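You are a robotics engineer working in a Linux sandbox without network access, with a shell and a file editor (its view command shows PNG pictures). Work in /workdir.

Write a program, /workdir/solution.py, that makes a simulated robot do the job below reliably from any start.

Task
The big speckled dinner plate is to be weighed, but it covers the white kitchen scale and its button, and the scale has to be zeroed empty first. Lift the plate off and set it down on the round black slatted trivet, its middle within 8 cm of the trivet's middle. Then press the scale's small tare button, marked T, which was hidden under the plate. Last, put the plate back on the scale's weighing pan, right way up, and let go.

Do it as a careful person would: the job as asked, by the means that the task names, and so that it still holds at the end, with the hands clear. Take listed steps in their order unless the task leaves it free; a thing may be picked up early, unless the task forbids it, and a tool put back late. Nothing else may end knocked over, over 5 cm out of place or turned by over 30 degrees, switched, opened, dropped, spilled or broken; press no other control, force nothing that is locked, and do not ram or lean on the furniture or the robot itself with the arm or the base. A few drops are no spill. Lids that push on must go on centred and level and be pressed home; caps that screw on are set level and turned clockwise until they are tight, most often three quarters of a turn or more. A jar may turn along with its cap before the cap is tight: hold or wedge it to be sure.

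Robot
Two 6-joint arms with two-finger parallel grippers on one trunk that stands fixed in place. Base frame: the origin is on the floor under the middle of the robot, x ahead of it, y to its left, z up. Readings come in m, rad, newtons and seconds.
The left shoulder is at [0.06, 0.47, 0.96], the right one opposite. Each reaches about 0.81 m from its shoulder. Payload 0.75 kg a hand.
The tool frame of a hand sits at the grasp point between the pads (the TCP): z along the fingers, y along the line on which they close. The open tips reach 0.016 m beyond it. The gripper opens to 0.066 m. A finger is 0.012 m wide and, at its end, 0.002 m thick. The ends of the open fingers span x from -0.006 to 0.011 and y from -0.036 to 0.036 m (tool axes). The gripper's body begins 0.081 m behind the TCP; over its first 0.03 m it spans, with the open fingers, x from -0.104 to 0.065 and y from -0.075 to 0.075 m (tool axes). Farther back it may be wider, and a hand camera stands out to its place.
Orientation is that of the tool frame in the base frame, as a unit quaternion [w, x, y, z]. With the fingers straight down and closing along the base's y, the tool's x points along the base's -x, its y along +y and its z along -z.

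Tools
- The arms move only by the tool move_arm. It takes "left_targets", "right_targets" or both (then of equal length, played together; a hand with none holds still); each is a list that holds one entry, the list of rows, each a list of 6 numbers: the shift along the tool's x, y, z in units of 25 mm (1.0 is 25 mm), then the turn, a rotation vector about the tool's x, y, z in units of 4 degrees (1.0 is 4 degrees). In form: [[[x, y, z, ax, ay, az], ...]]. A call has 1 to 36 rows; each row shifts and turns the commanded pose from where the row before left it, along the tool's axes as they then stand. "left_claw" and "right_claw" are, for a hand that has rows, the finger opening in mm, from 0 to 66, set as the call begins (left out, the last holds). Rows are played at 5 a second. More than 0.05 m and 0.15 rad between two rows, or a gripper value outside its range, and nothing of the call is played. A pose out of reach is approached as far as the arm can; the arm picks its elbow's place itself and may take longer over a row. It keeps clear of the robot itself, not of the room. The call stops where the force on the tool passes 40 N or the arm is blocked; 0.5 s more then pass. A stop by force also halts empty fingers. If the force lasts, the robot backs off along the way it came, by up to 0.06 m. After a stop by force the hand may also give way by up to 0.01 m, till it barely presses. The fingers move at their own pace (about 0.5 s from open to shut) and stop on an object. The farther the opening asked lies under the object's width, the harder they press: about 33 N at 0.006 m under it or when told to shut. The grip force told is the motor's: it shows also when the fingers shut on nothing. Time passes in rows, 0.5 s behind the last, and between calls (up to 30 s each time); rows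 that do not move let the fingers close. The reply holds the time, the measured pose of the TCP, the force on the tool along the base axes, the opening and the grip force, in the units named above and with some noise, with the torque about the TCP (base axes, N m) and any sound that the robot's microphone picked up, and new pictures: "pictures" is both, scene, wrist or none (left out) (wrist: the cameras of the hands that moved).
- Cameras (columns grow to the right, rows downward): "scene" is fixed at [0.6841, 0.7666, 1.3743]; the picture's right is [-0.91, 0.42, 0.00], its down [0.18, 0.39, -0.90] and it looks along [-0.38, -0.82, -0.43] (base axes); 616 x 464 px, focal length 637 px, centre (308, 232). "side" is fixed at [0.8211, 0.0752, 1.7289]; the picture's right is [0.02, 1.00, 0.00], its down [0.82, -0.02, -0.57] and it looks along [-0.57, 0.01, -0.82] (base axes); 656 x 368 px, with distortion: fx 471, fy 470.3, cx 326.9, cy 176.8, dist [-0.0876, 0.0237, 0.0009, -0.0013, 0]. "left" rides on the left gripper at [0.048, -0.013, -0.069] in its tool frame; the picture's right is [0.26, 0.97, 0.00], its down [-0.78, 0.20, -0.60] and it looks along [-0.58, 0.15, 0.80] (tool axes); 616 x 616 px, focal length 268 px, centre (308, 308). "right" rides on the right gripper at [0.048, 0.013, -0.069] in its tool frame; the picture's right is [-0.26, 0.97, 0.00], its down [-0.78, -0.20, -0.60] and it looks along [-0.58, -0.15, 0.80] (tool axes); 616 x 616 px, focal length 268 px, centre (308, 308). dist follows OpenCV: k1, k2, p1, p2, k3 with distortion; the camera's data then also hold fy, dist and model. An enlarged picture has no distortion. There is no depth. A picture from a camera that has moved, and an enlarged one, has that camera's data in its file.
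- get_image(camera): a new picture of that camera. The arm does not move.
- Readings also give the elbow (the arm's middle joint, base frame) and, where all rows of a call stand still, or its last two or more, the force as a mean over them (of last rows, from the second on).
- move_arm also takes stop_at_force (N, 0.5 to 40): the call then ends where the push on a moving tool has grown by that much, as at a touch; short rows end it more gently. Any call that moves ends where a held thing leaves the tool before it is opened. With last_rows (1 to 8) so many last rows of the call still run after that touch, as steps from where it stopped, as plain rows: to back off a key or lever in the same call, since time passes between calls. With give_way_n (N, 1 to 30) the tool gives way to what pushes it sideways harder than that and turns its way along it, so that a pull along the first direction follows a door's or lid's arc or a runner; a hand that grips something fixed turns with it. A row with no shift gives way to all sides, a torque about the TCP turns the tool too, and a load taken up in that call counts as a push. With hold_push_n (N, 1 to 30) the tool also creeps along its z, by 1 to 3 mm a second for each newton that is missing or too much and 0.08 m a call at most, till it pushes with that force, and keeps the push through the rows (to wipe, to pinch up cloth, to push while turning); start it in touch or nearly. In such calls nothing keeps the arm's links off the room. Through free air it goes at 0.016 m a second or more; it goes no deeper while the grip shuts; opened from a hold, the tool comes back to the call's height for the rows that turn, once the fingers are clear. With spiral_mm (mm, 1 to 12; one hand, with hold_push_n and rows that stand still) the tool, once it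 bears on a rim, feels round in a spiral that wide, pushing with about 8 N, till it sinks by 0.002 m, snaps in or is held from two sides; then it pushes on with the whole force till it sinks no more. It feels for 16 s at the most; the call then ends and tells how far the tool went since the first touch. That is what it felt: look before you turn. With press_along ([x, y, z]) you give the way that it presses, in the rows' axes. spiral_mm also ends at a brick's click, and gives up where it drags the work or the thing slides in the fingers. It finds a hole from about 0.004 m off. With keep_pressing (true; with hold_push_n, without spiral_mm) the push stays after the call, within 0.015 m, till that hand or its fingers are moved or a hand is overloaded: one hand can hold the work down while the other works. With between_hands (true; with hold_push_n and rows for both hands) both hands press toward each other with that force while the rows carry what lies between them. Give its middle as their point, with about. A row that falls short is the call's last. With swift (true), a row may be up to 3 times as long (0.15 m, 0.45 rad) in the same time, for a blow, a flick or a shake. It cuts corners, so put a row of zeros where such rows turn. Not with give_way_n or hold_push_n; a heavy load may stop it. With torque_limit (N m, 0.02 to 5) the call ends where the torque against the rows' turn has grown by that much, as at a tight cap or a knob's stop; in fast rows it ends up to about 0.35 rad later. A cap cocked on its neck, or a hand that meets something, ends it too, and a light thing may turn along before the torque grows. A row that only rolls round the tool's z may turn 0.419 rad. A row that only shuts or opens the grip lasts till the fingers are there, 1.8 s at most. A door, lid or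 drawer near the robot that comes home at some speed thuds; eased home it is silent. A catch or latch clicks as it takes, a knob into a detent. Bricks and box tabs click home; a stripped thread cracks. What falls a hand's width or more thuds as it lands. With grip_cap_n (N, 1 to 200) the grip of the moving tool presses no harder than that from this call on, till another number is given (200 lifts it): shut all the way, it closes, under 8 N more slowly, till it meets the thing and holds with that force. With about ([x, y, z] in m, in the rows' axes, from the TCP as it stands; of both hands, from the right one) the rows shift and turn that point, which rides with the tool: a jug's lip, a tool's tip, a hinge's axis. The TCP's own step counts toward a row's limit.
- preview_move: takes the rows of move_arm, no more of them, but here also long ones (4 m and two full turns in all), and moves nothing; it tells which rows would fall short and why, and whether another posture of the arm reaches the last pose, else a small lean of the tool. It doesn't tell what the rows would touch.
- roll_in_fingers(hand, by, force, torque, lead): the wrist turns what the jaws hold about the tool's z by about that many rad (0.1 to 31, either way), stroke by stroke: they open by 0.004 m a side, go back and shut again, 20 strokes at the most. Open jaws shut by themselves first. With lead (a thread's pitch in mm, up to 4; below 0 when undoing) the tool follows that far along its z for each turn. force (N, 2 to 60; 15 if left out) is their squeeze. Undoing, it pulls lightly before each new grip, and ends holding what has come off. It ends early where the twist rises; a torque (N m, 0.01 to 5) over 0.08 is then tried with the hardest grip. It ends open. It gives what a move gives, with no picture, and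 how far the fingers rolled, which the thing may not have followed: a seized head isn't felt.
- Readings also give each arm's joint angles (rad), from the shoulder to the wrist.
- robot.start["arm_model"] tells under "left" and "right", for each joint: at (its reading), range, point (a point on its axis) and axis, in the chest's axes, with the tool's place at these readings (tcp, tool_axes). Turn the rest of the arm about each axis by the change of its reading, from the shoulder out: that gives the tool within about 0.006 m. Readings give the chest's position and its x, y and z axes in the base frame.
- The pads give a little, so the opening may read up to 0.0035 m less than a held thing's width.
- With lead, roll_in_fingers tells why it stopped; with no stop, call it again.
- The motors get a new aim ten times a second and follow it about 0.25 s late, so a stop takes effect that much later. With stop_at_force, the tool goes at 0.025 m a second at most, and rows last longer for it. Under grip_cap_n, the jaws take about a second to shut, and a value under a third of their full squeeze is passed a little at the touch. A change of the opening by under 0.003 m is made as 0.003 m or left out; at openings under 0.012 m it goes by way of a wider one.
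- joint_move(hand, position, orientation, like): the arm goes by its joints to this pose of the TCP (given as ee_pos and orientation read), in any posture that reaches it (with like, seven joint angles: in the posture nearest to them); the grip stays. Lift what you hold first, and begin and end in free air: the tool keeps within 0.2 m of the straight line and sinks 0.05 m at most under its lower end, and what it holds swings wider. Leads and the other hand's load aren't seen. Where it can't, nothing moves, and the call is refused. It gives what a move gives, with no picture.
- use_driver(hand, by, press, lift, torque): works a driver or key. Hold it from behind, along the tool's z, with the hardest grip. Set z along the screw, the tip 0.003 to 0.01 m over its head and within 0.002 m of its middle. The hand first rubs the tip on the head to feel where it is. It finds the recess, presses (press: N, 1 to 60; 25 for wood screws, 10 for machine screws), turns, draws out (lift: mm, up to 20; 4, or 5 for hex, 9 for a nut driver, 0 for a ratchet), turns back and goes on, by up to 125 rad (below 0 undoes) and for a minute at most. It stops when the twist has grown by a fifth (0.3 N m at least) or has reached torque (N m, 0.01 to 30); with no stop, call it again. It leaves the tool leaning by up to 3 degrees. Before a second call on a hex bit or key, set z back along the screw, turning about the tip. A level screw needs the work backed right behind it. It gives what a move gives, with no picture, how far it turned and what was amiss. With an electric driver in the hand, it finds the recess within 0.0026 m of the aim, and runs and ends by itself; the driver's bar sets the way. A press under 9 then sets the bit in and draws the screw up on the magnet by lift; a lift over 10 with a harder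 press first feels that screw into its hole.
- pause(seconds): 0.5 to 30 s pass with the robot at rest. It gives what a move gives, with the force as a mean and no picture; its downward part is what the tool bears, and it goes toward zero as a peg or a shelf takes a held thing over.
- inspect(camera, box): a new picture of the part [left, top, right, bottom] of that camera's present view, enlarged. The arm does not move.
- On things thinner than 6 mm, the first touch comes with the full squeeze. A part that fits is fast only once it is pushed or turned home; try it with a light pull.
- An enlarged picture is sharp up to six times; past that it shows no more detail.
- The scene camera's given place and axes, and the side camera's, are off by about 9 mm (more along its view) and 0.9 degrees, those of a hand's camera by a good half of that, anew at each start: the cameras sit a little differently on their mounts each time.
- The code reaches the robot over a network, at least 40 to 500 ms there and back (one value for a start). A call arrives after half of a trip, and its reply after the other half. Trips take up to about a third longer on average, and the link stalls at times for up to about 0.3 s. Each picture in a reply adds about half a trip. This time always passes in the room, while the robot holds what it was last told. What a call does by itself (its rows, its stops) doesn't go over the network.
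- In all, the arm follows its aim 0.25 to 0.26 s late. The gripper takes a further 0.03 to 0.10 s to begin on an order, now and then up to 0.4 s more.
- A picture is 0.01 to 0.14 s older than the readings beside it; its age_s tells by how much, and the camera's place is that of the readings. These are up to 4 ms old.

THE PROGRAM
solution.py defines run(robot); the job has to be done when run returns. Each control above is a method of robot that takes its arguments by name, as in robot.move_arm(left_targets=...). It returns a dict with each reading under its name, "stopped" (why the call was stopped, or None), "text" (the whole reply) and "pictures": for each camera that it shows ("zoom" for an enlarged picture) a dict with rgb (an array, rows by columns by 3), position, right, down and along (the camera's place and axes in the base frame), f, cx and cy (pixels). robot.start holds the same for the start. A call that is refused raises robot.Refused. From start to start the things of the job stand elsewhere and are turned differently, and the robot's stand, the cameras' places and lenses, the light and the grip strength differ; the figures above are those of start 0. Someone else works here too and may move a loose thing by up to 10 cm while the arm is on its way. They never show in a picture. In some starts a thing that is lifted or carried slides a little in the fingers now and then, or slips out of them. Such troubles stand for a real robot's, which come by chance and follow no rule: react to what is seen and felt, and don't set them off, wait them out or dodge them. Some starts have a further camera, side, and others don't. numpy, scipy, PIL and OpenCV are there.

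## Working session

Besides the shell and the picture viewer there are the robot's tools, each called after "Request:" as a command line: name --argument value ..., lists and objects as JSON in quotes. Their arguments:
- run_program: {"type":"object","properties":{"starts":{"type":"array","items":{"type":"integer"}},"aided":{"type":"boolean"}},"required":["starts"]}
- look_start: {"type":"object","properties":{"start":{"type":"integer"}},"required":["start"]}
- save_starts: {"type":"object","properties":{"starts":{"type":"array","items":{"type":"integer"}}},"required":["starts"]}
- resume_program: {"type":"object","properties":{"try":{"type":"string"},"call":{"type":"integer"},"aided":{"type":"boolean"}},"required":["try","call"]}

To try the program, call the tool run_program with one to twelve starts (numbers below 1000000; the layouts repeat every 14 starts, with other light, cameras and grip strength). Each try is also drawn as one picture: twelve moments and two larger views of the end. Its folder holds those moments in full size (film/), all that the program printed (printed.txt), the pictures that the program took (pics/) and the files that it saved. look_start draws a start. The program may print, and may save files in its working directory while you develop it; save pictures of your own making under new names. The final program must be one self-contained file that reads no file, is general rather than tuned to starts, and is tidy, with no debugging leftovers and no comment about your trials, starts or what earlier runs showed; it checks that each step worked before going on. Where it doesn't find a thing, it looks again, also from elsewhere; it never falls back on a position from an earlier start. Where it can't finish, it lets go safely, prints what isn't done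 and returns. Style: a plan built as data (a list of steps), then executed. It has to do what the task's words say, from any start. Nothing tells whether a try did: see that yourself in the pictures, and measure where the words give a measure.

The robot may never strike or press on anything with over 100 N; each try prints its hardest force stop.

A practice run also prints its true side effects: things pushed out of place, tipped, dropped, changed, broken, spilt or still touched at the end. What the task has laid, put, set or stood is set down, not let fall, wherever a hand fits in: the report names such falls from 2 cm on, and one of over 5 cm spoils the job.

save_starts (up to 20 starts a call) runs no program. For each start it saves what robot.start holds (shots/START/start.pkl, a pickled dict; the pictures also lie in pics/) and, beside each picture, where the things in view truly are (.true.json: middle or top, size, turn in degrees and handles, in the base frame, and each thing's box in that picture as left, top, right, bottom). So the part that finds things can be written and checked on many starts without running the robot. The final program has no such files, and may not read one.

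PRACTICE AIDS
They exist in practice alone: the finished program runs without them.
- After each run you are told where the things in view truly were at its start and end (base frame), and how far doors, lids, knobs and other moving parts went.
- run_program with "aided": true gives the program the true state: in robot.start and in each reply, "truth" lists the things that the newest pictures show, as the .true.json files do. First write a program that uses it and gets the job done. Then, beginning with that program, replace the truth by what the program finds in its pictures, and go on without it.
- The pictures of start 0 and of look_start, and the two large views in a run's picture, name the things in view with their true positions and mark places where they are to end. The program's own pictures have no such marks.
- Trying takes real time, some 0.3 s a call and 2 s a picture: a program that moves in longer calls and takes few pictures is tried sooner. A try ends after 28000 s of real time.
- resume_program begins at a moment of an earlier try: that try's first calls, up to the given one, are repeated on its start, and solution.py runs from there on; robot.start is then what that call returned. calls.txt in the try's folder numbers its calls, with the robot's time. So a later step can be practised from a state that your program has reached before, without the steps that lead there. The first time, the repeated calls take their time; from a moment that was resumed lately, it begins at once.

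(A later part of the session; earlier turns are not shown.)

```bash
cd /workdir && cat src/a_head.py src/b_geom.py src/d_arm.py
```

```text
"""Weigh the dinner plate: plate to the trivet, press tare, plate back onto the scale.

The left hand does the work. The right hand stays above the counter and lends its camera as an
observer. Where the things stand too far right for that, the hands swap roles, and the program sees
and moves in the world's mirror image. Lengths are in metres; a thing's pose is
[x, y, z, tilt about x, tilt about y, yaw].
"""
from collections import namedtuple
from contextlib import suppress
from functools import partial
from itertools import product

import cv2
import numpy as np
from scipy.ndimage import map_coordinates
from scipy.spatial.transform import Rotation

# Sizes of the things.
COUNTER_Z = 0.910
SUPPORT_Z = 0.928                       # top of the scale and of the trivet
PLATE_RADIUS, FOOT_RADIUS, PLATE_HEIGHT = 0.114, 0.060, 0.020
RIM_Z = SUPPORT_Z + PLATE_HEIGHT
TRIVET_RADIUS, SLAT_PITCH, BAR_WIDTH = 0.088, 0.020, 0.009
SCALE_HALF, SCALE_CORNER = np.array([0.110, 0.085]), 0.015
PAN_ON_SCALE = np.array([0.018, 0.0, 0.0])
BUTTON_ON_SCALE, BUTTON_RADIUS = np.array([-0.086, -0.055, 0.003]), 0.009

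UP = np.array([0.0, 0.0, 1.0])
PLAIN, MIRRORED = np.eye(3), np.diag([1.0, -1.0, 1.0])

Step = namedtuple("Step", "aim actions check")


class Trouble(Exception):
    """A step did not do what it should."""


def require(condition, complaint):
    if not condition:
        raise Trouble(complaint)


# ---------------------------------------------------------------- geometry

def unit(v):
    return v / np.linalg.norm(v, axis=-1, keepdims=True)


def turn(rotvec):
    return Rotation.from_rotvec(rotvec).as_matrix()


def rotvec(matrix):
    return Rotation.from_matrix(matrix).as_rotvec()


def heading(yaw):
    return np.array([np.cos(yaw), np.sin(yaw), 0.0])


def placed(pose, points):
    """Points of a thing, given in its own axes, in the base frame."""
    return pose[:3] + points @ (turn([pose[3], pose[4], 0]) @ turn(UP * pose[5])).T


def level(x, y, z, yaw=0.0):
    return np.array([x, y, z, 0.0, 0.0, yaw])


def tilt_of(pose):
    return np.degrees(np.hypot(pose[3], pose[4]))


def gap(a, b):
    return np.hypot(a[0] - b[0], a[1] - b[1])


def bearing(start, end):
    return np.arctan2(end[1] - start[1], end[0] - start[0])


def direction(start, end):
    return heading(bearing(start, end))


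def span(reach, step):
    return np.arange(-reach, reach + step / 2, step)


def grid(*axes):
    return np.stack(np.meshgrid(*axes, indexing="ij"), -1).reshape(-1, len(axes))


CIRCLE = np.array([heading(a) for a in np.linspace(0, 2 * np.pi, 120, endpoint=False)])
RIM = CIRCLE * PLATE_RADIUS


def scale_outline():
    half = np.append(SCALE_HALF, 1.0)
    box = CIRCLE / np.max(abs(CIRCLE) / half, axis=1, keepdims=True)
    core = np.clip(box, SCALE_CORNER - half, half - SCALE_CORNER)
    return core + SCALE_CORNER * unit(box - core)


SCALE_OUTLINE = scale_outline()


# ---------------------------------------------------------------- moving

# Reading minus command of each joint (rad) as it turns forward and as it turns back.
FRICTION_LAG = np.array([[-4, 4, 0, 2, -2, -4], [3, 40, 14, 7, 6, 3]]) / 1000
PLATE_LAG = np.array([[0, 7, 0, 9, 4, 0], [0, 13, 3, 11, 6, 0]]) / 1000
LAG_BY_REACH = np.array([[0, 28, 0, 0, 0, 0], [0, 112, 0, 0, 0, 0]]) / 1000     # for each metre beyond 0.5
JOINTS = [0, 1, 3, 4, 5, 6]
STILL = [[0.0] * 6]


def row_between(start, end):
    """The row that leads from one pose (position, axes) to another."""
    return np.r_[start[1].T @ (end[0] - start[0]) / 0.025, np.degrees(rotvec(start[1].T @ end[1])) / 4]


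class Arm:
    """One arm. Its joints trail their command, so a path is commanded ahead by their lag."""

    def __init__(self, robot, side, mirror, reply):
        self.robot, self.side, self.mirror = robot, side, mirror
        spin, model = mirror * np.linalg.det(mirror), robot.start["arm_model"][side]
        self.row_signs = np.r_[mirror.diagonal(), spin.diagonal()]
        self.model = {"at": model["at"], "point": model["point"] @ mirror, "axis": model["axis"] @ spin,
                      "tcp": model["tcp"] @ mirror}
        self.shoulder = self.model["point"][1] + robot.start["chest position"] @ mirror
        self.lags = {False: FRICTION_LAG.copy(), True: FRICTION_LAG + PLATE_LAG}
        self.loaded = False
        self.camera_offset = np.zeros(3)
        self.read(reply)
        self.command = self.position, self.axes

    def read(self, reply):
        self.reply = reply
        self.position = self.mirror @ reply[self.side + "_ee_pos"]
        axes = Rotation.from_quat(np.roll(reply[self.side + "_orientation"], -1)).as_matrix()
        self.axes = self.mirror @ axes @ self.mirror
        self.joints = np.array(reply[self.side + "_joint angles"])[JOINTS]
        self.opening = reply[self.side + "_grip_width"]

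    def look(self):
        view = View(self.robot.get_image(camera=self.side)["pictures"][self.side], self.mirror)
        view.position += self.axes @ self.camera_offset
        return view

    def jacobian(self, joints):
        axes, shift, lines = np.eye(3), np.zeros(3), []
        for angle, i in zip(joints, JOINTS):
            point, axis = self.model["point"][i], unit(self.model["axis"][i])
            lines.append((axes @ point + shift, axes @ axis))
            step = turn(axis * (angle - self.model["at"][i]))
            axes, shift = axes @ step, shift + axes @ (point - step @ point)
        tcp = axes @ self.model["tcp"] + shift
        return np.array([np.r_[np.cross(axis, tcp - point), axis] for point, axis in lines]).T

    def joint_change(self, joints, start, end):
        twist = np.r_[end[0] - start[0], rotvec(end[1] @ start[1].T)]
        jacobian = self.jacobian(joints)
        return np.linalg.solve(jacobian.T @ jacobian + 1e-5 * np.eye(6), jacobian.T @ twist)

    def lag(self):
        return self.joint_change(self.joints, self.command, (self.position, self.axes))

    def rows_to(self, position, axes):
        """Rows that take the command to this pose in a straight line."""
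        row = row_between(self.command, (position, axes))
        count = int(max(1, np.ceil(np.linalg.norm(row[:3]) / 1.8), np.ceil(np.linalg.norm(row[3:]) / 2)))
        swing, self.command = np.radians(4 * row[3:]), (position, axes)
        return [np.r_[turn(-swing * i / count) @ row[:3], row[3:]] / count for i in range(count)]

    def targets(self, rows):
        return {self.side + "_targets": [(rows * self.row_signs).tolist()]}

    def can_reach(self, poses):
        rows = [row_between(*pair) for pair in zip([self.command, *poses], poses)]
        return "fall short" not in self.robot.preview_move(**self.targets(rows))["text"]

    def play(self, rows, opening=None, **options):
        """Play the rows. Gives why the arm did not get to their end, or None."""
        if opening is not None:
            options[self.side + "_claw"] = opening * 1000
        for first in range(0, len(rows), 36):
            self.read(self.robot.move_arm(**self.targets(rows[first:first + 36]), **options))
            if self.reply["stopped"] or "out of reach" in self.reply["text"]:
                return self.reply["stopped"] or "the pose is out of reach"
        return None

    def swing_to(self, position, axes, posture):
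        """Go by the joints; afterwards the command is known to be exactly this pose."""
        orientation = np.roll(Rotation.from_matrix(self.mirror @ axes @ self.mirror).as_quat(), 1)
        self.read(self.robot.joint_move(hand=self.side, position=(self.mirror @ position).tolist(),
                                        orientation=orientation.tolist(), like=posture))
        self.command = position, axes

    def rest(self):
        """Set the command to where the hand is, as is needed after a stop."""
        self.command = self.position, self.axes
        with suppress(self.robot.Refused):
            self.swing_to(self.position, self.axes, self.reply[self.side + "_joint angles"])

    def move(self, position, axes=None, step=0.025, opening=None, free=True):
        """Move the hand itself along a straight line. In free air, learn the joints' lag from it."""
        axes = self.axes if axes is None else axes
        shift, swing = position - self.position, rotvec(axes @ self.axes.T)
        count = int(max(1, np.ceil(np.linalg.norm(shift) / step), np.ceil(np.linalg.norm(swing) / (4 * step))))
        lag, before = self.lag(), self.joints
        joints, pose, rows = before, (self.position, self.axes), []
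        for share in np.arange(1, count + 1) / count:
            onward = self.position + share * shift, turn(share * swing) @ self.axes
            change = self.joint_change(joints, pose, onward)
            joints, pose = joints + change, onward
            lags = self.lags[self.loaded] + LAG_BY_REACH * (gap(pose[0], self.shoulder) - 0.5)
            full = np.where(change > 0, lags[0], lags[1])
            lag = full + (lag - full) * np.exp(-abs(change) / 0.002)
            trail = self.jacobian(joints) @ lag
            rows += self.rows_to(pose[0] - trail[:3], turn(-trail[3:]) @ pose[1])
        stopped = self.play(rows + STILL, opening)
        if stopped:
            self.rest()
            raise Trouble(f"the {self.side} arm stopped: {stopped}")
        if free:
            sliding = (abs(lag - full) < 0.001) & (abs(self.joints - before) > 0.003)
            surplus = np.clip(self.lag() - lags, -0.025, 0.025)
            telling = np.array([sliding & (change > 0) | (surplus[0] < 0), sliding & (change < 0) | (surplus[1] > 0)])
            self.lags[self.loaded] += 0.7 * surplus * telling

    def settle(self, position, axes=None, within=0.003, **options):
        """Move, and trim till the hand is there."""
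        axes = self.axes if axes is None else axes
        for _ in range(4):
            self.move(position, axes, **options)
            if np.linalg.norm(self.position - position) < within:
                return
        if np.linalg.norm(self.position - position) > 2 * within:
            raise Trouble(f"the {self.side} hand does not get to its place")

    def grip(self, opening, rows):
        if self.play(STILL * rows, opening):
            self.rest()


class Observer:
    """The camera of the idle hand. It is levelled on the resting plate, as its own tilt is unsure."""

    def __init__(self, arm):
        self.arm, self.righting, self.rise = arm, np.eye(3), 0.0
        view = arm.look()
        self.mount, self.mount_axes = arm.axes.T @ (view.position - arm.position), arm.axes.T @ view.axes

    def aim(self, place, *ends):
        """From this place, put both ends of the work area in the clear part of the picture."""
        rays = unit(np.array(sorted(ends, key=lambda end: end[1]))[:, :3] - place) @ self.righting
        camera = Rotation.align_vectors(rays, unit(np.array([[-0.4, -0.53, 1], [0.4, -0.53, 1]])))[0]
        axes = camera.as_matrix() @ self.mount_axes.T
        self.arm.move(place - axes @ self.mount, axes, step=0.035, free=False)

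    def look(self):
        view = self.arm.look()
        view.axes, view.position = self.righting @ view.axes, view.position + self.rise * UP
        return view

    def level_on(self, view, plate, within):
        """Correct the camera so that this plate lies flat on a support, if its height fits that."""
        righting = turn([-plate[3], -plate[4], 0])
        centre = view.position + righting @ (plate[:3] - view.position)
        if abs(centre[2] - RIM_Z) > within:
            return None
        self.righting, self.rise = righting @ self.righting, self.rise + RIM_Z - centre[2]
        return level(centre[0], centre[1], RIM_Z)

    def first_sight(self, expected, reach):
        """Find the plate on its support and level on it. Smaller crockery seems to lie much lower."""
        view = self.look()
        plates = (self.level_on(view, pose, 0.03) for pose in find_discs(view, expected, reach, 0.06, 10))
        return next((plate for plate in plates if plate is not None), None)
```

```bash
cd /workdir && cat src/e_job.py
```

```text
# ---------------------------------------------------------------- the job

VIEWPOINTS = np.array([[0.31, -0.19, 1.28], [0.27, -0.15, 1.27], [0.33, -0.27, 1.31], [0.24, -0.24, 1.33]])
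SEARCH_AREA = np.array([[0.44, -0.15, SUPPORT_Z], [0.44, 0.20, SUPPORT_Z]])
SEARCH_SHIFTS = np.array([[0, 0, 0], [0, -0.15, 0], [0, 0.12, 0]])
SECOND_LOOKS = np.array([[0, 0, 0], [0, -0.03, 0.03], [0, 0.03, 0.03], [-0.03, 0, 0.05]])
ANYWHERE = level(0.45, 0.05, RIM_Z)                      # middle of a search over the whole counter
SIDE_POSTURE = [1.1, 0.2, 0.0, 1.3, 2.6, -1.1, -0.7]     # forearm rolled so that the jaws close vertically
GRASP_PITCH, CARRY_PITCH = np.radians([24, 13])
WIDE, AROUND_RIM, LOOSE, EMPTY, SHUT = 0.066, 0.024, 0.014, 0.0006, 0.0
RIM_IN_JAWS = np.array([0.0, 0.006, -0.015])             # the rim's edge in tool axes, before shutting
FINGERTIP, WRIST = np.array([0.0, 0.0, 0.016]), np.array([0.0, 0.0, -0.2])
CARRY_CLEARANCE = 0.017
ARM_REACH, WRIST_REACH = 0.81, 0.56

# Stances with the fingers steeply down: where the target lies in tool axes, heading and pitch in degrees.
OVER_PLATE = np.array([-0.051, 0.031, 0.160]), -15, 52
OVER_SCALE = np.array([-0.049, 0.008, 0.172]), -10, 60
OVER_BUTTON = np.array([0.0, 0.025, 0.059]), -10, 60
FLAT = 3.5                                               # degrees
ON_COUNTER = [0.05, 0.05, 0.002, 0.005, 0.005, 0.3]      # leeway of the scale's pose for the observer
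FROM_HAND = [0.05, 0.05, 0.015, 0.05, 0.05, 0.3]         # and for the hand's camera


def hand_axes(yaw, pitch):
    """Fingers along this heading and pitched down, one above the other, the camera on the right."""
    along = np.cos(pitch) * heading(yaw) - np.sin(pitch) * UP
    right = heading(yaw - np.pi / 2)
    return np.column_stack([right, np.cross(along, right), along])


def underside(plate):
    """Height of the lowest point of the plate."""
    return min(placed(plate, CIRCLE * FOOT_RADIUS - PLATE_HEIGHT * UP)[:, 2].min(),
               placed(plate, RIM)[:, 2].min() - 0.004)


class Job:
    """The actions. Things' poses are the observer's, and a link leads from there to the hand's readings.

    The link depends on the arm's posture; steep_link holds with the fingers pointing steeply down.
    """

    def __init__(self, robot):
        self.robot = robot
        self.hand = Arm(robot, "left", PLAIN, robot.start)
        self.observer = Observer(Arm(robot, "right", PLAIN, robot.start))
        self.plate = self.trivet = self.scale = None
        self.link, self.steep_link = np.zeros(3), np.zeros(6)
        self.yaw, self.upright, self.uphill = 0.0, np.eye(3), np.zeros(3)
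        self.view = None
        self.ready = self.at_rim = self.tared = False

    # Looking

    def search(self):
        for place, shift in product(VIEWPOINTS, SEARCH_SHIFTS):
            self.observer.aim(place + shift, *(SEARCH_AREA + shift))
            self.plate = self.observer.first_sight(ANYWHERE + np.r_[shift, 0, 0, 0], 0.36)
            self.trivet = None if self.plate is None else find_trivet(self.observer.look())
            if self.trivet is not None:
                return
        raise Trouble("the plate and the trivet are not in sight")

    def choose_hand(self):
        """Swap the hands' roles where the working arm would have to stretch too far."""
        hand, idle = self.hand, self.observer.arm
        stretch, other = (max(gap(self.plate, arm.shoulder), gap(self.trivet, arm.shoulder)) for arm in (hand, idle))
        if stretch > max(ARM_REACH, other + 0.1):
            mirror = MIRRORED @ hand.mirror
            self.hand = Arm(self.robot, idle.side, mirror, idle.reply)
            self.observer = Observer(Arm(self.robot, hand.side, mirror, idle.reply))
            self.plate, self.trivet = (level(*MIRRORED @ pose[:3]) for pose in (self.plate, self.trivet))

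    def post_observer(self):
        for place in VIEWPOINTS:
            self.observer.aim(place, self.trivet, self.plate)
            plate = self.observer.first_sight(self.plate, 0.12)
            if plate is not None:
                self.plate, self.scale = plate, level(*plate[:2], SUPPORT_Z)
                return
        raise Trouble("the plate is not in sight")

    def watch(self, what, find):
        """Find something with the observer, if need be from other viewpoints."""
        for place in [None, *VIEWPOINTS]:
            if place is not None:
                self.observer.aim(place, self.trivet, self.scale)
            self.view = self.observer.look()
            found = find(self.view)
            if found is not None:
                return found
        raise Trouble(f"the {what} is not in sight")

    def spot(self, what, place, axes, find):
        """Find something with the hand's camera from this place, if need be from others near it."""
        for shift in SECOND_LOOKS:
            self.hand.settle(place + shift, axes, 0.012, opening=WIDE)
            found = find(self.hand.look())
            if found is not None:
                return found
        raise Trouble(f"the hand does not see the {what}")

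    def see_plate(self):
        def find(view):
            poses = find_discs(view, self.plate, 0.05, 0.04, 15) or find_discs(view, self.plate, 0.12, 0.06, 25)
            return next((pose for pose in poses if underside(pose) > COUNTER_Z - 0.015), None)

        self.plate = self.watch("plate", find)

    def glimpse_plate(self):
        """For setting down and letting go, which have to go on even if the plate can't be seen."""
        with suppress(Trouble):
            self.see_plate()

    def see_scale(self):
        """Where the plate hides the scale, it is where it was last seen."""
        if gap(self.plate, self.scale) > 0.17:
            self.scale = self.watch("scale", lambda view: find_scale(view, self.scale, 0.15, ON_COUNTER))

    def see_trivet(self):
        """Where the plate hides the trivet, it is where it was last seen."""
        if gap(self.plate, self.trivet) > 0.17:
            self.trivet = self.watch("trivet", find_trivet)

    def trivet_place(self):
        """A little toward the robot, which leaves room for the fingers, and clear of the scale.

        A trivet well in front of the scale may have a foot beyond the counter's edge and would
        tip that way, so there the plate goes a little past its middle. On a far trivet it goes
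        toward the shoulder, as a stretched arm's friction reads as an overload.
        """
        trivet = find_trivet(self.view)
        self.trivet = self.trivet if trivet is None else trivet
        inward = np.clip(self.scale[0] - 0.035 - self.trivet[0], -0.012, 0.009)
        aside = np.clip(0.24 - gap(self.trivet, self.scale), 0, 0.008) * direction(self.scale, self.trivet)
        shoulder = self.hand.shoulder
        nearer = np.interp(gap(self.trivet, shoulder), [0.72, 0.79], [0, 0.025]) * direction(self.trivet, shoulder)
        return self.trivet[:3] + [inward, 0, 0] + aside + nearer + self.uphill

    def pan_place(self):
        """The pan's middle. It follows the scale if that is moved while it is still in view."""
        scale = find_scale(self.view, self.scale, 0.15, ON_COUNTER)
        if scale is not None and gap(scale, self.scale) > 0.015:
            self.scale = scale
        return placed(self.scale, PAN_ON_SCALE - [0.005, 0, 0])

    def near_edge(self):
        return placed(self.plate, -PLATE_RADIUS * heading(self.yaw))

    def droop(self):
        """By how many degrees the plate slopes down from the hand."""
        return np.degrees((self.near_edge()[2] - self.plate[2]) / PLATE_RADIUS)

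    # Checks

    def check_ready(self):
        require(self.ready, "the hand is not ready")

    def check_hold(self):
        require(self.hand.opening >= EMPTY, "the plate is not firmly in the fingers")

    def check_rest(self, middle, within):
        require(not self.at_rim, "the hand is still at the plate")
        require(gap(self.plate, middle) < within, "the plate is not at its place")
        require(tilt_of(self.plate) < FLAT and abs(self.plate[2] - RIM_Z) < 0.009, "the plate does not lie flat on it")

    def check_on_trivet(self):
        """If the plate leans, the next go sets it down farther uphill."""
        self.see_plate()
        if tilt_of(self.plate) > FLAT and gap(self.plate, self.trivet) < 0.055:
            self.uphill = self.uphill + 0.012 * unit(np.array([-self.plate[4], self.plate[3], 0]))
        self.check_rest(self.trivet, 0.055)

    def check_tared(self):
        require(self.tared, "the button has not clicked")

    def check_on_pan(self):
        self.see_plate()
        self.check_rest(placed(self.scale, PAN_ON_SCALE), 0.02)

    # The hand

    def heading_for(self, centre):
        """A heading from which the arm can take a plate there, with wrist and elbow well bent."""
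        centre, shoulder = np.r_[centre[:2], RIM_Z] + self.link, self.hand.shoulder
        bend = np.radians(np.interp(gap(centre, shoulder), [0.66, 0.75], [30, 18]))
        best = bearing(shoulder, centre) + bend
        for yaw in sorted(np.radians(np.arange(-70, 25, 5)), key=lambda yaw: abs(yaw - best)):
            ahead, axes = heading(yaw), hand_axes(yaw, GRASP_PITCH)
            poses = [(centre - 0.085 * ahead + 0.05 * UP, hand_axes(yaw, CARRY_PITCH)), (centre - 0.1 * ahead, axes),
                     (centre - 0.17 * ahead + 0.02 * UP, axes), (centre - 0.205 * ahead + 0.11 * UP, axes)]
            if gap(centre - 0.29 * ahead, shoulder) < 0.545 and self.hand.can_reach(poses):
                return yaw
        raise Trouble("the place is out of the arm's reach")

    def stance(self, target, in_tool, yaw, pitch):
        """The hand's pose over the target. For a far one it turns in line with the arm and flattens."""
        shoulder = self.hand.shoulder
        in_line = np.degrees(bearing(shoulder, target)) + 10
        for angles in np.linspace([yaw, pitch], [in_line, 45], 11):
            axes = hand_axes(*np.radians(angles))
            place = target[:3] - axes @ in_tool
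            if np.linalg.norm(place + axes @ WRIST - shoulder) < WRIST_REACH:
                break
        return place, axes

    def ready_hand(self):
        """Turn the hand sideways and calibrate its camera on the fingertips, with the plate behind them."""
        hand = self.hand
        place, axes = self.stance(self.plate, *OVER_PLATE)
        for detour in ([0, 0, 0], [0, 0.03, 0.03], [0.02, 0.06, 0.08]):
            with suppress(self.robot.Refused):
                hand.swing_to(place + detour, axes, SIDE_POSTURE)
                break
        else:
            raise Trouble("the arm finds no way to turn the hand sideways")
        hand.move(place, axes, opening=WIDE)
        hand.grip(WIDE, 1)
        hand.camera_offset = np.zeros(3)
        hand.camera_offset = camera_offset(hand.look(), hand.position, hand.axes, hand.opening)
        self.steep_link = self.spot("plate", place, axes, partial(find_plate, expected=self.plate)) - self.plate
        self.link, self.ready = self.steep_link[:3], True

    def reach_rim(self):
        """Bring the open jaws round the near rim, finding the rim anew as they come closer."""
        hand = self.hand
        self.see_plate()
        seen, self.yaw = self.plate, self.heading_for(self.plate)
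        ahead, expected = heading(self.yaw), seen + np.r_[self.link, 0, 0, 0]
        rim = self.spot("plate", expected[:3] - 0.19 * ahead + 0.11 * UP, hand_axes(self.yaw, GRASP_PITCH),
                        partial(find_plate, expected=expected))
        self.upright = turn(np.r_[(rim - seen)[3:5], 0])
        axes = self.upright @ turn(ahead * (ahead[:2] @ seen[3:5])) @ hand_axes(self.yaw, GRASP_PITCH)

        def short_of_rim(distance):
            return placed(rim, -PLATE_RADIUS * ahead) - axes @ RIM_IN_JAWS - distance * axes[:, 2]

        hand.move(short_of_rim(0.085) + 0.01 * UP, axes, opening=AROUND_RIM)
        for distance in (0.066, 0.044):
            hand.settle(short_of_rim(distance), axes, 0.004, step=0.012)
            rim = refit_rim(hand.look(), rim, ahead)
            require(rim is not None, "the plate is not where it was")
        self.see_plate()
        require(gap(self.plate, seen) < 0.008, "the plate has moved")
        self.link = rim[:3] - self.plate[:3]
        hand.settle(short_of_rim(0.036), axes, 0.0025, step=0.008)
        self.at_rim = True
        lowest = short_of_rim(0.0)[2] + COUNTER_Z + PLATE_HEIGHT - self.near_edge()[2]     # fingertip on the counter
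        for distance in (0.02, 0.0):
            hand.move(np.maximum(short_of_rim(distance), [-1, -1, lowest]), axes, step=0.008, free=distance > 0)

    def lift_plate(self):
        hand = self.hand
        hand.grip(SHUT, 4)
        hand.loaded = True
        self.check_hold()
        height = SUPPORT_Z + CARRY_CLEARANCE + 0.045 - self.near_edge()[2]
        hand.settle(hand.position + height * UP, self.upright @ hand_axes(self.yaw, CARRY_PITCH), 0.006, step=0.01)
        self.check_hold()
        ahead = heading(self.yaw)
        self.plate = self.plate + np.r_[(height - 0.02) * UP, -0.17 * ahead[1], 0.17 * ahead[0], 0]
        self.see_plate()

    def steer(self, centre, yaw):
        """Move the held plate's middle to this place, its underside a little above the supports."""
        hand, swing = self.hand, turn(UP * (yaw - self.yaw))
        centre = np.r_[centre, self.plate[2] + SUPPORT_Z + CARRY_CLEARANCE - underside(self.plate)]
        lever = (self.plate[:3] - self.near_edge()) * (1 + RIM_IN_JAWS[2] / PLATE_RADIUS)
        self.link = hand.position + lever - self.plate[:3]
        self.yaw, self.upright = yaw, swing @ self.upright @ swing.T
        self.plate = np.r_[centre, swing @ self.plate[3:]]
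        hand.move(centre + self.link - swing @ lever, self.upright @ hand_axes(yaw, CARRY_PITCH), step=0.016)
        self.check_hold()

    def carry_plate(self, place):
        """Carry it low along the counter's front, clear of the crockery behind, to above the place.

        It goes in short stages, since the plate may slide in the fingers and the place may be moved.
        """
        for _ in range(14):
            goal = place()
            if gap(self.plate, goal) < 0.007:
                return
            across = goal[1] - self.plate[1]
            share = 1 / (abs(across) // 0.1 + 1)
            lane = goal[0] if abs(across) < 0.04 else min(goal[0], self.scale[0] - 0.03)
            self.steer([lane, self.plate[1] + share * across], self.yaw + share * (self.heading_for(goal) - self.yaw))
            self.see_plate()
        raise Trouble("the plate does not get to its place")

    def lower_plate(self):
        """Lower till the plate bears, then ease its near side down on the lower finger."""
        hand, hanging = self.hand, self.droop()
        touching = hand.position - max(0, underside(self.plate) - SUPPORT_Z) * UP
        for beyond in (0.006, 0.012, 0.018, 0.026):
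            hand.move(touching - beyond * UP, self.upright @ hand_axes(self.yaw, CARRY_PITCH),
                      step=0.005, free=False)
            self.glimpse_plate()
            held_up = hand.position[2] - (touching[2] - beyond) > 0.009
            if held_up or self.droop() < hanging - 0.8 or underside(self.plate) < COUNTER_Z + 0.004:
                break
            hanging = max(hanging, self.droop())
        rim_z = underside(self.plate) + PLATE_HEIGHT
        edge = hand.position + hand.axes @ [0.0, -0.004, RIM_IN_JAWS[2]] - (self.near_edge()[2] - rim_z) * UP
        axes = self.upright @ hand_axes(self.yaw, GRASP_PITCH)
        hand.grip(LOOSE, 2)
        hand.loaded = False
        self.plate = level(self.plate[0], self.plate[1], rim_z)
        hand.move(edge - axes @ RIM_IN_JAWS, axes, step=0.005, free=False)
        hand.grip(AROUND_RIM, 2)
        hand.move(edge - axes @ RIM_IN_JAWS - 0.003 * UP, axes, step=0.005, free=False)

    def leave_rim(self):
        """Draw the jaws off the rim along its slope. If the plate comes along, ease the finger off it."""
        hand = self.hand
        start, axes = hand.position, hand.axes
        back = -(self.upright @ hand_axes(self.yaw, np.radians(19)))[:, 2]
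        self.glimpse_plate()
        raised = min(self.droop() + 0.2, 0.7)
        for distance in (0.008, 0.018, 0.032, 0.055):
            before = self.plate
            hand.move(start + distance * back, axes, step=0.008)
            self.glimpse_plate()
            if gap(self.plate, before) > 0.0025:
                start = start + (-0.005 if self.droop() > raised else 0.005) * UP
        self.at_rim = False
        hand.move(hand.position + 0.02 * back + 0.08 * UP, axes)

    def reach_button(self):
        """Bring the shut fingertips just above the tare button."""
        hand, expected = self.hand, self.scale + self.steep_link
        scale = self.spot("bare scale", *self.stance(expected, *OVER_SCALE),
                          partial(find_scale, around=expected, reach=0.06, leeway=FROM_HAND))
        button = placed(scale, hand.mirror @ BUTTON_ON_SCALE)
        _, axes = self.stance(button, *OVER_BUTTON)
        for height in (0.05, 0.03):
            hand.settle(button + height * UP - axes @ FINGERTIP, axes, 0.004, opening=SHUT)
            button = find_button(hand.look(), button, 0.016)
            require(button is not None, "the button is not where it was")
        hand.settle(button + 0.014 * UP - axes @ FINGERTIP, axes, 0.002, step=0.006)

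    def press_button(self):
        hand = self.hand
        down = np.r_[hand.command[1].T @ -UP / 0.025, 0, 0, 0]
        hand.play([0.003 * down] * 14, stop_at_force=12)
        clicked = "click" in hand.reply["text"]
        hand.play([0.003 * down] * 4 + STILL * 2)
        clicked |= "click" in hand.reply["text"]
        hand.play([-0.025 * down] * 5)
        hand.rest()
        self.tared = clicked

    def clear_hand(self):
        hand = self.hand
        if self.at_rim:
            self.leave_rim()
        position = np.r_[hand.position[:2], max(hand.position[2], RIM_Z + self.link[2] + 0.12)]
        hand.move(position)
        hand.grip(WIDE, 1)

    def bears_plate(self):
        """The thin rim barely parts the jaws, so where they read shut, see whether it rises with them."""
        hand = self.hand
        hand.grip(SHUT, 2)
        self.glimpse_plate()
        if hand.opening < EMPTY:
            low = self.near_edge()[2]
            hand.move(hand.position + 0.012 * UP, step=0.006, free=False)
            self.glimpse_plate()
            hand.loaded = self.near_edge()[2] > low + 0.004
        return hand.loaded

    def let_go(self):
        """After trouble: set down whatever is held, and take the hand clear."""
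        if self.hand.loaded and self.bears_plate():
            self.lower_plate()
        self.clear_hand()


def make_plan(job):
    """The steps in their order: the aim, the actions that reach it, and the check that they did."""
    def move_plate(place):
        return [job.lift_plate, partial(job.carry_plate, place), job.lower_plate, job.leave_rim]

    return [
        Step("find the plate and the trivet", [job.search, job.choose_hand, job.post_observer, job.ready_hand],
             job.check_ready),
        Step("set the plate down on the trivet", [job.reach_rim, job.see_trivet, *move_plate(job.trivet_place)],
             job.check_on_trivet),
        Step("press the tare button", [job.see_scale, job.reach_button, job.press_button], job.check_tared),
        Step("put the plate back on the pan",
             [job.see_scale, job.reach_rim, *move_plate(job.pan_place), job.clear_hand], job.check_on_pan),
    ]


def goes_well(robot, aim, actions):
    try:
        for action in actions:
            action()
    except (Trouble, robot.Refused) as trouble:
        print(f"While trying to {aim}: {trouble}")
        return False
    return True


def attempt(robot, job, step):
    """One go at a step. Tells whether its aim is reached."""
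    if not goes_well(robot, step.aim, step.actions):
        for _ in range(3):
            if goes_well(robot, "let go", [job.let_go]):
                break
    return goes_well(robot, step.aim, [step.check])


def run(robot):
    job = Job(robot)
    plan = make_plan(job)
    for number, step in enumerate(plan):
        if not any(attempt(robot, job, step) for _ in range(5)):
            print("Not done: " + "; ".join(step.aim for step in plan[number:]))
            return
    print("Done: the plate is back on the zeroed scale.")
```

```bash
cd /workdir && cat src/c_vision.py; cat src/z_dev.py src/x_drag.py; cat t23.py; cat rep.py; cat lg.sh
```

```text
# ---------------------------------------------------------------- seeing

class View:
    """A picture with the camera that took it."""

    def __init__(self, picture, mirror):
        self.mirror, flip = mirror, int(mirror[1, 1])
        self.rgb = picture["rgb"][:, ::flip].astype(np.float32)
        self.position, right, down, along = (mirror @ picture[k] for k in ("position", "right", "down", "along"))
        self.axes = turn(rotvec(np.column_stack([flip * right, down, along])))
        self.focal = picture["f"]
        self.centre = np.array([flip * picture["cx"] % self.rgb.shape[1], picture["cy"]]) - 0.5
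        self.gray = cv2.GaussianBlur(cv2.cvtColor(self.rgb, cv2.COLOR_RGB2GRAY), (0, 0), 0.8)
        self.white = np.percentile(self.gray, 98)

    def project(self, points):
        local = (points - self.position) @ self.axes
        return local[..., :2] / np.maximum(local[..., 2:], 1e-3) * self.focal + self.centre

    def at(self, image, points):
        return sample(image, self.project(points))


def sample(image, pixels):
    """Values of the image at these pixels, nan outside it."""
    return map_coordinates(image, [pixels[..., 1], pixels[..., 0]], order=1, cval=np.nan)


def best_apart(poses, scores, count, apart=0.03):
    """The best-scoring poses, no two of them close together."""
    picked, scores = [], scores.copy()
    while len(picked) < count and scores.max() > 0:
        picked.append(poses[scores.argmax()])
        scores[np.linalg.norm(poses[:, :2] - picked[-1][:2], axis=1) < apart] = 0
    return picked


def search_white(view, outline, centres, turns, count):
    """Rough poses at which the outline is white inside and darker outside."""
    poses, scores = [], []
    for angles in turns:
        ring = placed(np.r_[0, 0, 0, angles], outline[::3])
        inner = view.at(view.gray, centres[:, None] + 0.88 * ring)
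        outer = view.at(view.gray, centres[:, None] + 1.12 * ring)
        core = view.at(view.gray, centres[:, None] + 0.45 * ring[::5])
        edge = np.clip(np.nan_to_num(inner - outer) / (0.25 * view.white), 0, 1)
        scores.append((edge * (inner > 0.6 * view.white)).mean(1) * (core > 0.6 * view.white).mean(1))
        poses.append(np.column_stack([centres, np.tile(angles, (len(centres), 1))]))
    return best_apart(np.vstack(poses), np.concatenate(scores), count)


def fit_outline(view, outline, start, leeway, reaches):
    """Fit a white thing's outline to the edges near it. Gives the pose and the share on an edge.

    The leeway says how far each part of the pose may differ from the start; the reaches are in pixels.
    """
    pose, stiffness = np.array(start, float), np.diag(np.array(leeway) ** -2.0)
    for reach in reaches:
        pixels = view.project(placed(pose, outline))
        normals = unit((np.roll(pixels, -1, 0) - np.roll(pixels, 1, 0)) @ [[0, -1], [1, 0]])
        normals *= np.sign(np.sum(normals * (pixels - pixels.mean(0))))
        steps = span(reach + 1, 0.25)
        values = sample(view.gray, pixels[:, None] + normals[:, None] * steps[:, None])
        drops = np.nan_to_num(values[:, :-8] - values[:, 8:]) * (values[:, :-8] > 0.45 * view.white)
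        strong = drops > np.maximum(0.05 * view.white, 0.35 * drops.max(1, keepdims=True))
        peaks = strong[:, 1:-1] & (drops[:, 1:-1] >= np.maximum(drops[:, :-2], drops[:, 2:]))
        seen = peaks.any(1)
        edges = pixels + normals * steps[peaks.argmax(1) + 5][:, None]

        def misses(p):
            return np.sum((view.project(placed(p, outline)) - edges) * normals, 1)[seen]

        for tolerance in np.geomspace(reach / 2, max(0.6, reach / 8), 6):
            miss = misses(pose)
            slopes = np.array([(misses(pose + d) - miss) / 1e-5 for d in 1e-5 * np.eye(6)])
            weighted = slopes / (1 + (miss / tolerance) ** 2) ** 2
            pose -= np.linalg.solve(weighted @ slopes.T + stiffness,
                                    weighted @ miss + stiffness @ (pose - start))
    return pose, np.sum(abs(misses(pose)) < 1.0) / len(outline)


def find_discs(view, expected, reach, rise, tilt):
    """Poses at which a white disc of the dinner plate's size fits the picture, best first.

    They differ from the expected pose by at most reach sideways, rise in height and tilt in degrees.
    """
    centres = expected[:3] + grid(span(reach, 0.012), span(reach, 0.012), span(rise / 2, rise / 2))
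    ahead = unit((expected[:3] - view.position)[:2])
    turns = [expected[3:] + np.radians(a) * np.array([-ahead[1], ahead[0], 0]) for a in (-5, 0, 5)]
    fits = [fit_outline(view, RIM, start, [0.05, 0.05, 0.03, 0.15, 0.15, 1e-3], (14, 10, 6, 3, 2))
            for start in [expected] + search_white(view, RIM, centres, turns, 6)]
    return [pose for pose, share in sorted(fits, key=lambda fit: -fit[1])
            if share > 0.4 and gap(pose, expected) < 1.5 * reach
            and abs(pose[2] - expected[2]) < rise and tilt_of(pose - expected) < tilt]


def find_plate(view, expected):
    """Pose of the plate as the working hand's camera sees it, or None."""
    return next(iter(find_discs(view, expected, 0.08, 0.05, 12)), None)


def refit_rim(view, pose, ahead):
    """The rim as seen from close by, where it is expected within about 2 cm; or None."""
    starts = [pose + np.r_[along * ahead + up * UP, 0, 0, 0]
              for along in (-0.01, 0, 0.01) for up in span(0.018, 0.006)]
    fits = [fit_outline(view, RIM, start, [0.004] * 3 + [0.004, 0.004, 1e-3], (12, 6, 3, 2))
            for start in starts]
    pose, share = max(fits, key=lambda fit: fit[1])
    return pose if share > 0.22 else None


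def find_trivet(view):
    """Middle of the trivet's top, or None: a colourless ring with slats on the reddish counter."""
    step = 0.0025
    xs, ys = np.arange(0.1, 0.8, step), np.arange(-0.55, 0.55, step)
    colour = cv2.GaussianBlur(view.rgb, (0, 0), 1.0) + 8
    redness = np.log(colour[..., 0] / colour[..., 1:].mean(2))
    top = np.nan_to_num(view.at(redness, grid(xs, ys, [SUPPORT_Z - 0.002]))).reshape(len(xs), -1)
    top = np.clip((cv2.GaussianBlur(top, (0, 0), 4) - top) / 0.03, -1, 1).astype(np.float32)
    side = span(0.1, step)
    x, y = np.meshgrid(side, side, indexing="ij")
    radius = np.hypot(x, y)
    best, best_match = None, 0.35
    for angle in np.radians(np.arange(0, 180, 5)):
        slats = (x * np.cos(angle) + y * np.sin(angle) + BAR_WIDTH / 2) % SLAT_PITCH < BAR_WIDTH
        bars = ((slats | (radius > TRIVET_RADIUS - BAR_WIDTH)) & (radius < TRIVET_RADIUS)).astype(np.float32)
        pattern = cv2.GaussianBlur(bars, (0, 0), 0.8) - cv2.GaussianBlur(bars, (0, 0), 4)
        pattern /= abs(pattern).sum()
        _, match, _, (col, row) = cv2.minMaxLoc(cv2.matchTemplate(top, pattern, cv2.TM_CCORR))
        if match > best_match:
            best, best_match = level(xs[row] + 0.1, ys[col] + 0.1, SUPPORT_Z), match
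    return best


def button_contrast(view, centres):
    """How much darker than the white round it a button at each of these places would be."""
    ring = CIRCLE[::6] * BUTTON_RADIUS
    inner = view.at(view.gray, centres[:, None] + 0.8 * ring)
    outer = view.at(view.gray, centres[:, None] + 1.25 * ring)
    return np.clip(np.nan_to_num(1 - inner / outer) * (outer > 0.4 * view.white), -0.5, 0.5).mean(1) * 2


def find_button(view, around, reach):
    """Middle of the round dark tare button near this point and at its height, or None."""
    centres = around + grid(span(reach, 0.001), span(reach, 0.001), [0])
    contrast = button_contrast(view, centres)
    if contrast.max() < 0.6:
        return None
    return centres[contrast > contrast.max() - 0.03].mean(0)


def find_scale(view, around, reach, leeway):
    """Pose of the bare scale's top, or None. Its button tells front from back."""
    centres = grid(around[0] + span(reach, 0.012), around[1] + span(reach, 0.012), [around[2]])
    turns = [(around[3], around[4], yaw) for yaw in np.radians(np.arange(-90, 90, 10))]
    fits = [fit_outline(view, SCALE_OUTLINE, start, leeway, (16, 10, 6, 3, 2))
            for start in search_white(view, SCALE_OUTLINE, centres, turns, 4)]
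    for pose, share in sorted(fits, key=lambda fit: -fit[1]):
        for pose in (pose, pose + [0, 0, 0, 0, 0, np.pi]):
            if share > 0.4 and find_button(view, placed(pose, view.mirror @ BUTTON_ON_SCALE), 0.01) is not None:
                return pose
    return None


def camera_offset(view, position, axes, opening):
    """How far a hand's camera truly sits from its given place (tool axes), from its open fingers."""
    edges = [((5.0, 2.1, 15.5), (9.9, 12.0, -8.0), 14), ((4.3, 0.3, 16.0), (-3.6, 0.3, 16.0), 6),
             ((-5.7, 0.4, 13.7), (-14.8, 2.9, -12.0), 14)]          # a fingertip's outline, mm

    def on_both_fingers(points):
        points = points / 1000 + [0, opening / 2, 0]
        return position + np.vstack([points, points * [1, -1, 1]]) @ axes.T

    outline = on_both_fingers(np.vstack([np.linspace(a, b, n) for a, b, n in edges]))
    further = on_both_fingers(np.vstack([np.linspace(a, b, n) + 0.01 * np.subtract(b, a) for a, b, n in edges]))
    inside = on_both_fingers(np.tile([0.0, 4.0, 2.0], (len(outline) // 2, 1)))
    pixels = view.project(outline)
    normals = unit((view.project(further) - pixels) @ [[0, -1], [1, 0]])
    normals *= np.sign(np.sum(normals * (pixels - view.project(inside)), 1))[:, None]

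    def contrasts(image, offsets, width):
        pixels = view.project(outline - (offsets @ axes.T)[:, None])
        return np.nan_to_num(sample(image, pixels + width * normals) - sample(image, pixels - width * normals))

    rough = grid(*[span(0.016, 0.001)] * 3)
    contrast = contrasts(cv2.GaussianBlur(np.log(view.gray + 15), (0, 0), 1.5), rough, 2.5)
    fine = rough[np.clip(contrast, -0.3, 0.6).mean(1).argmax()] + grid(*[span(0.0012, 0.0002)] * 3)
    contrast = contrasts(view.gray, fine, 1.2)
    return fine[(contrast / (abs(contrast).max(0) + 10)).mean(1).argmax()]




# ======== development wrapper
import pickle, sys, time, traceback
np.set_printoptions(precision=4, suppress=True, linewidth=220)
_LOG = []
def LOG(*a):
    with open("dev.txt", "a") as f: print(*a, file=f)
class Spy:
    def __init__(s, robot): s._r = robot; s.start = robot.start; s.Refused = robot.Refused; s.n = 0; s.T = {}
    def __getattr__(s, name):
        def call(**kw):
            r = getattr(s._r, name)(**kw); s.n += 1
            f = sys._getframe(1); names = []
            while f is not None:
                if isinstance(f.f_locals.get("self"), Job): names.append(f.f_code.co_name)
                f = f.f_back
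            tag = ">".join(n for n in names[::-1] if n != "watch")
            side = kw.get("camera") or kw.get("hand") or ("left" if "left_targets" in kw else "right")
            tr = ""
            for t in r.get("truth", []):
                if "centre" in t and t["name"] in ("dinner plate", "trivet", "kitchen scale"):
                    v = (t["centre"], t.get("tilt"), t.get("yaw"))
                    if s.T.get(t["name"]) != v: tr += f" {t['name'].split()[-1]}={v}"
                    s.T[t["name"]] = v
            extra = [l for l in r["text"].split("\n") if l.startswith(("heard", "note")) or "out of reach" in l]
            if name == "preview_move": LOG(f"{s.n} {tag} PREVIEW {r['text'][:90]}")
            elif name == "get_image": LOG(f"{s.n} {tag} PIC {side}{tr}")
            else: LOG(f"{s.n} t={r['clock']:.1f} {tag} {side[0]} {r[side+'_ee_pos']} w={r[side+'_grip_width']} gf={r[side+'_grip_force']} F={r[side+'_ft_force']} {r['stopped'] or ''} {extra or ''}{tr}")
            q = dict(r)
            if "pictures" in q: q["pictures"] = {k: {**v, "rgb": cv2.imencode(".png", v["rgb"])[1]} for k, v in q["pictures"].items()}
            q["n"] = s.n
            _LOG.append((tag, q))
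            return r
        return call
_move = Arm.move
def _logged_move(self, position, axes=None, **kw):
    axes0 = self.axes if axes is None else axes
    _move(self, position, axes, **kw)
    if self.shoulder[1] > 0: LOG(f"      err={((self.position-position)*1000).round(1)} rot={np.degrees(rotvec(self.axes@axes0.T)).round(1)} lag={(self.lag()*1000).round()}")
Arm.move = _logged_move
def _spy_fn(name):
    fn = globals()[name]
    def w(*a, **k):
        out = fn(*a, **k); o = out[0] if isinstance(out, list) and out else out
        LOG(f"      {name} ->", o if o is None or len(o) < 6 else f"{o[:3]} {np.degrees(o[3:]).round(1)}"); return out
    globals()[name] = w
for _n in ("find_discs", "refit_rim", "find_trivet", "find_scale", "camera_offset"): _spy_fn(_n)
_run, _print = run, print
def print(*a, **k):
    _print(*a, **k)
    if "file" not in k: LOG("!!!!", *a)
def run(robot):
    try: _run(Spy(robot))
    finally: pickle.dump(_LOG, open("log.pkl", "wb"))


_job_run = run
DRAG_Y = [-0.38, -0.35, -0.32, -0.29]
def run(robot):
    def truth(r):
        for t in r.get("truth", []):
            if t["name"] == "trivet" and "centre" in t: return np.array(t["centre"])
    start = robot.start
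    a = Arm(robot, "right", PLAIN, start); home = a.axes
    goal = DRAG_Y[int(abs(start["left_ft_force"][0] * 10 + start["left_ee_pos"][0] * 1e4)) % len(DRAG_Y)]
    t = truth(start)
    if t is None: t = truth(robot.get_image(camera="right"))
    across = turn(UP * np.pi / 2) @ home
    a.move(np.r_[a.position[0], -0.2, 1.12], across, step=0.035)
    for k in range(5):
        if t[1] < goal + 0.02: break
        y = t[1] + 0.097 + [0, 0.007, -0.007, 0.012, 0][k]
        a.settle(np.r_[t[0], y, 0.99], across, step=0.03)
        with suppress(Trouble):
            a.move(np.r_[t[0], y, 0.936], across, step=0.008, free=False)
            if a.position[2] < 0.942: a.move(np.r_[t[0], goal + 0.088, 0.936], across, step=0.015, free=False)
        a.move(np.r_[a.position[:2], 1.03], free=False)
        t = next((v for v in (truth(robot.get_image(camera=c)) for c in ("right", "scene")) if v is not None), t)
    print("trivet dragged to", t, "goal", goal)
    a.move(np.array([0.3, -0.47, 1.158]), home, opening=0.066, step=0.04)
    robot.start = {**start, **a.reply}
    _job_run(robot)
exec(open('t22.py').read().split('def facing')[0])
def path(c,yaw,look):
    yaw=np.radians(yaw); ahead=heading(yaw); ax=hand_axes(yaw,np.radians(24)); c=np.r_[c,RIM_Z]
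    poses=[(c-0.085*ahead+0.05*UP,hand_axes(yaw,np.radians(13))),(c-0.1*ahead,ax),(c-0.17*ahead+0.02*UP,ax),(c-look*ahead+0.11*UP,ax)]
    q=np.array([1.1,0,0,2.4,1.6,-0.8,0.4]); out=[]
    for p,R in poses:
        q,e=K.ik(p,R,q); w=p-0.2*R[:,2]
        out.append(f'j0={q[0]:5.2f} j1={q[1]:5.2f} j3={q[3]:.2f} j4={q[4]:5.2f} j5={q[5]:5.2f} w={gap(w,shoulder):.2f}{"!" if e>1e-3 else " "}')
    return ' | '.join(out[1:])
for c in ((0.399,0.255),(0.37,0.325),(0.37,0.384),(0.34,0.30)):
    for yaw in (0,10,20,30,40,50):
        print(c,yaw,path(c,yaw,0.205))
import sys,re,glob,pickle,numpy as np
from data import runs
for run in runs(*sys.argv[1:]):
    L=open(f'runs/{run}/dev.txt').read().split('\n'); out=[]; last={}; gf=0; dl=None; tilt=0; zmax=0
    for l in L:
        m=re.match(r'(\d+) (?:t=\S+ )?(\S+)',l)
        if l.startswith('!!!!') and 'Done' not in l: out.append('!'+l[5:90])
        if not m: continue
        for name,c,t,y in re.findall(r'(plate|scale|trivet)=\(\[([^]]*)\], ([^,]*), ([^)]*)\)',l):
            c=np.array(eval(c)); y=float(y)
            if name=='plate':
                tilt=max(tilt,float(t)); zmax=max(zmax,c[2])
                if name in last and not re.search('carry|lift|lower',m[2]) and np.linalg.norm(c-last[name][0])>0.0035: out.append(f'{m[1]}:{m[2][:12]}:plate{((c-last[name][0])*1000).round().astype(int).tolist()}')
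            elif name in last and (np.linalg.norm(c-last[name][0])>0.0025 or abs(y-last[name][1])>1.5): out.append(f'{m[1]}:{m[2][:12]}:{name}{((c-last[name][0])*1000).round().astype(int).tolist()}{y-last[name][1]:+.0f}')
            last[name]=(c,y)
        h=re.search(r' l (\[[^]]*\]) w=(\S+)',l)
        if h and re.search('carry|lift',m[2]) and 'plate' in last and 'steer' in m[2]:
            d=np.linalg.norm(np.array(eval(h[1]))-last['plate'][0])
            if dl is not None and abs(d-dl)>0.005: out.append(f'{m[1]}:slid{(d-dl)*1000:+.0f}')
            dl=d
        elif h: dl=None
        g=re.search(r'gf=(\S+)',l)
        if g: gf=max(gf,float(g[1]))
        if 'stopped' in l and 'press_button' not in l: out.append(f'{m[1]}:STOP '+l[l.index('stopped'):][:80])
    n=re.findall(r'^(\d+) ','\n'.join(L),re.M)[-1]
    print(run,f'n={n} gf={gf:.0f} tilt={tilt:.0f} z={zmax}',' '.join(out))
#!/bin/bash
# lg.sh run from to [width]   (call numbers)
awk -v a=$2 -v b=$3 '/^[0-9]+ /{n=$1} n>=a&&n<=b' runs/$1/dev.txt | sed -E 's/ +/ /g; s/ F=\[[^]]*\]//; s/ lag=.*//; s/(carry_plate|lower_plate|lift_plate|reach_rim)>see_plate/\1>see/' | awk '/^ (err|find|refit)/{printf "%s",$0;next}{printf "\n%s",$0}' | cut -c1-${4:-210}; echo
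```

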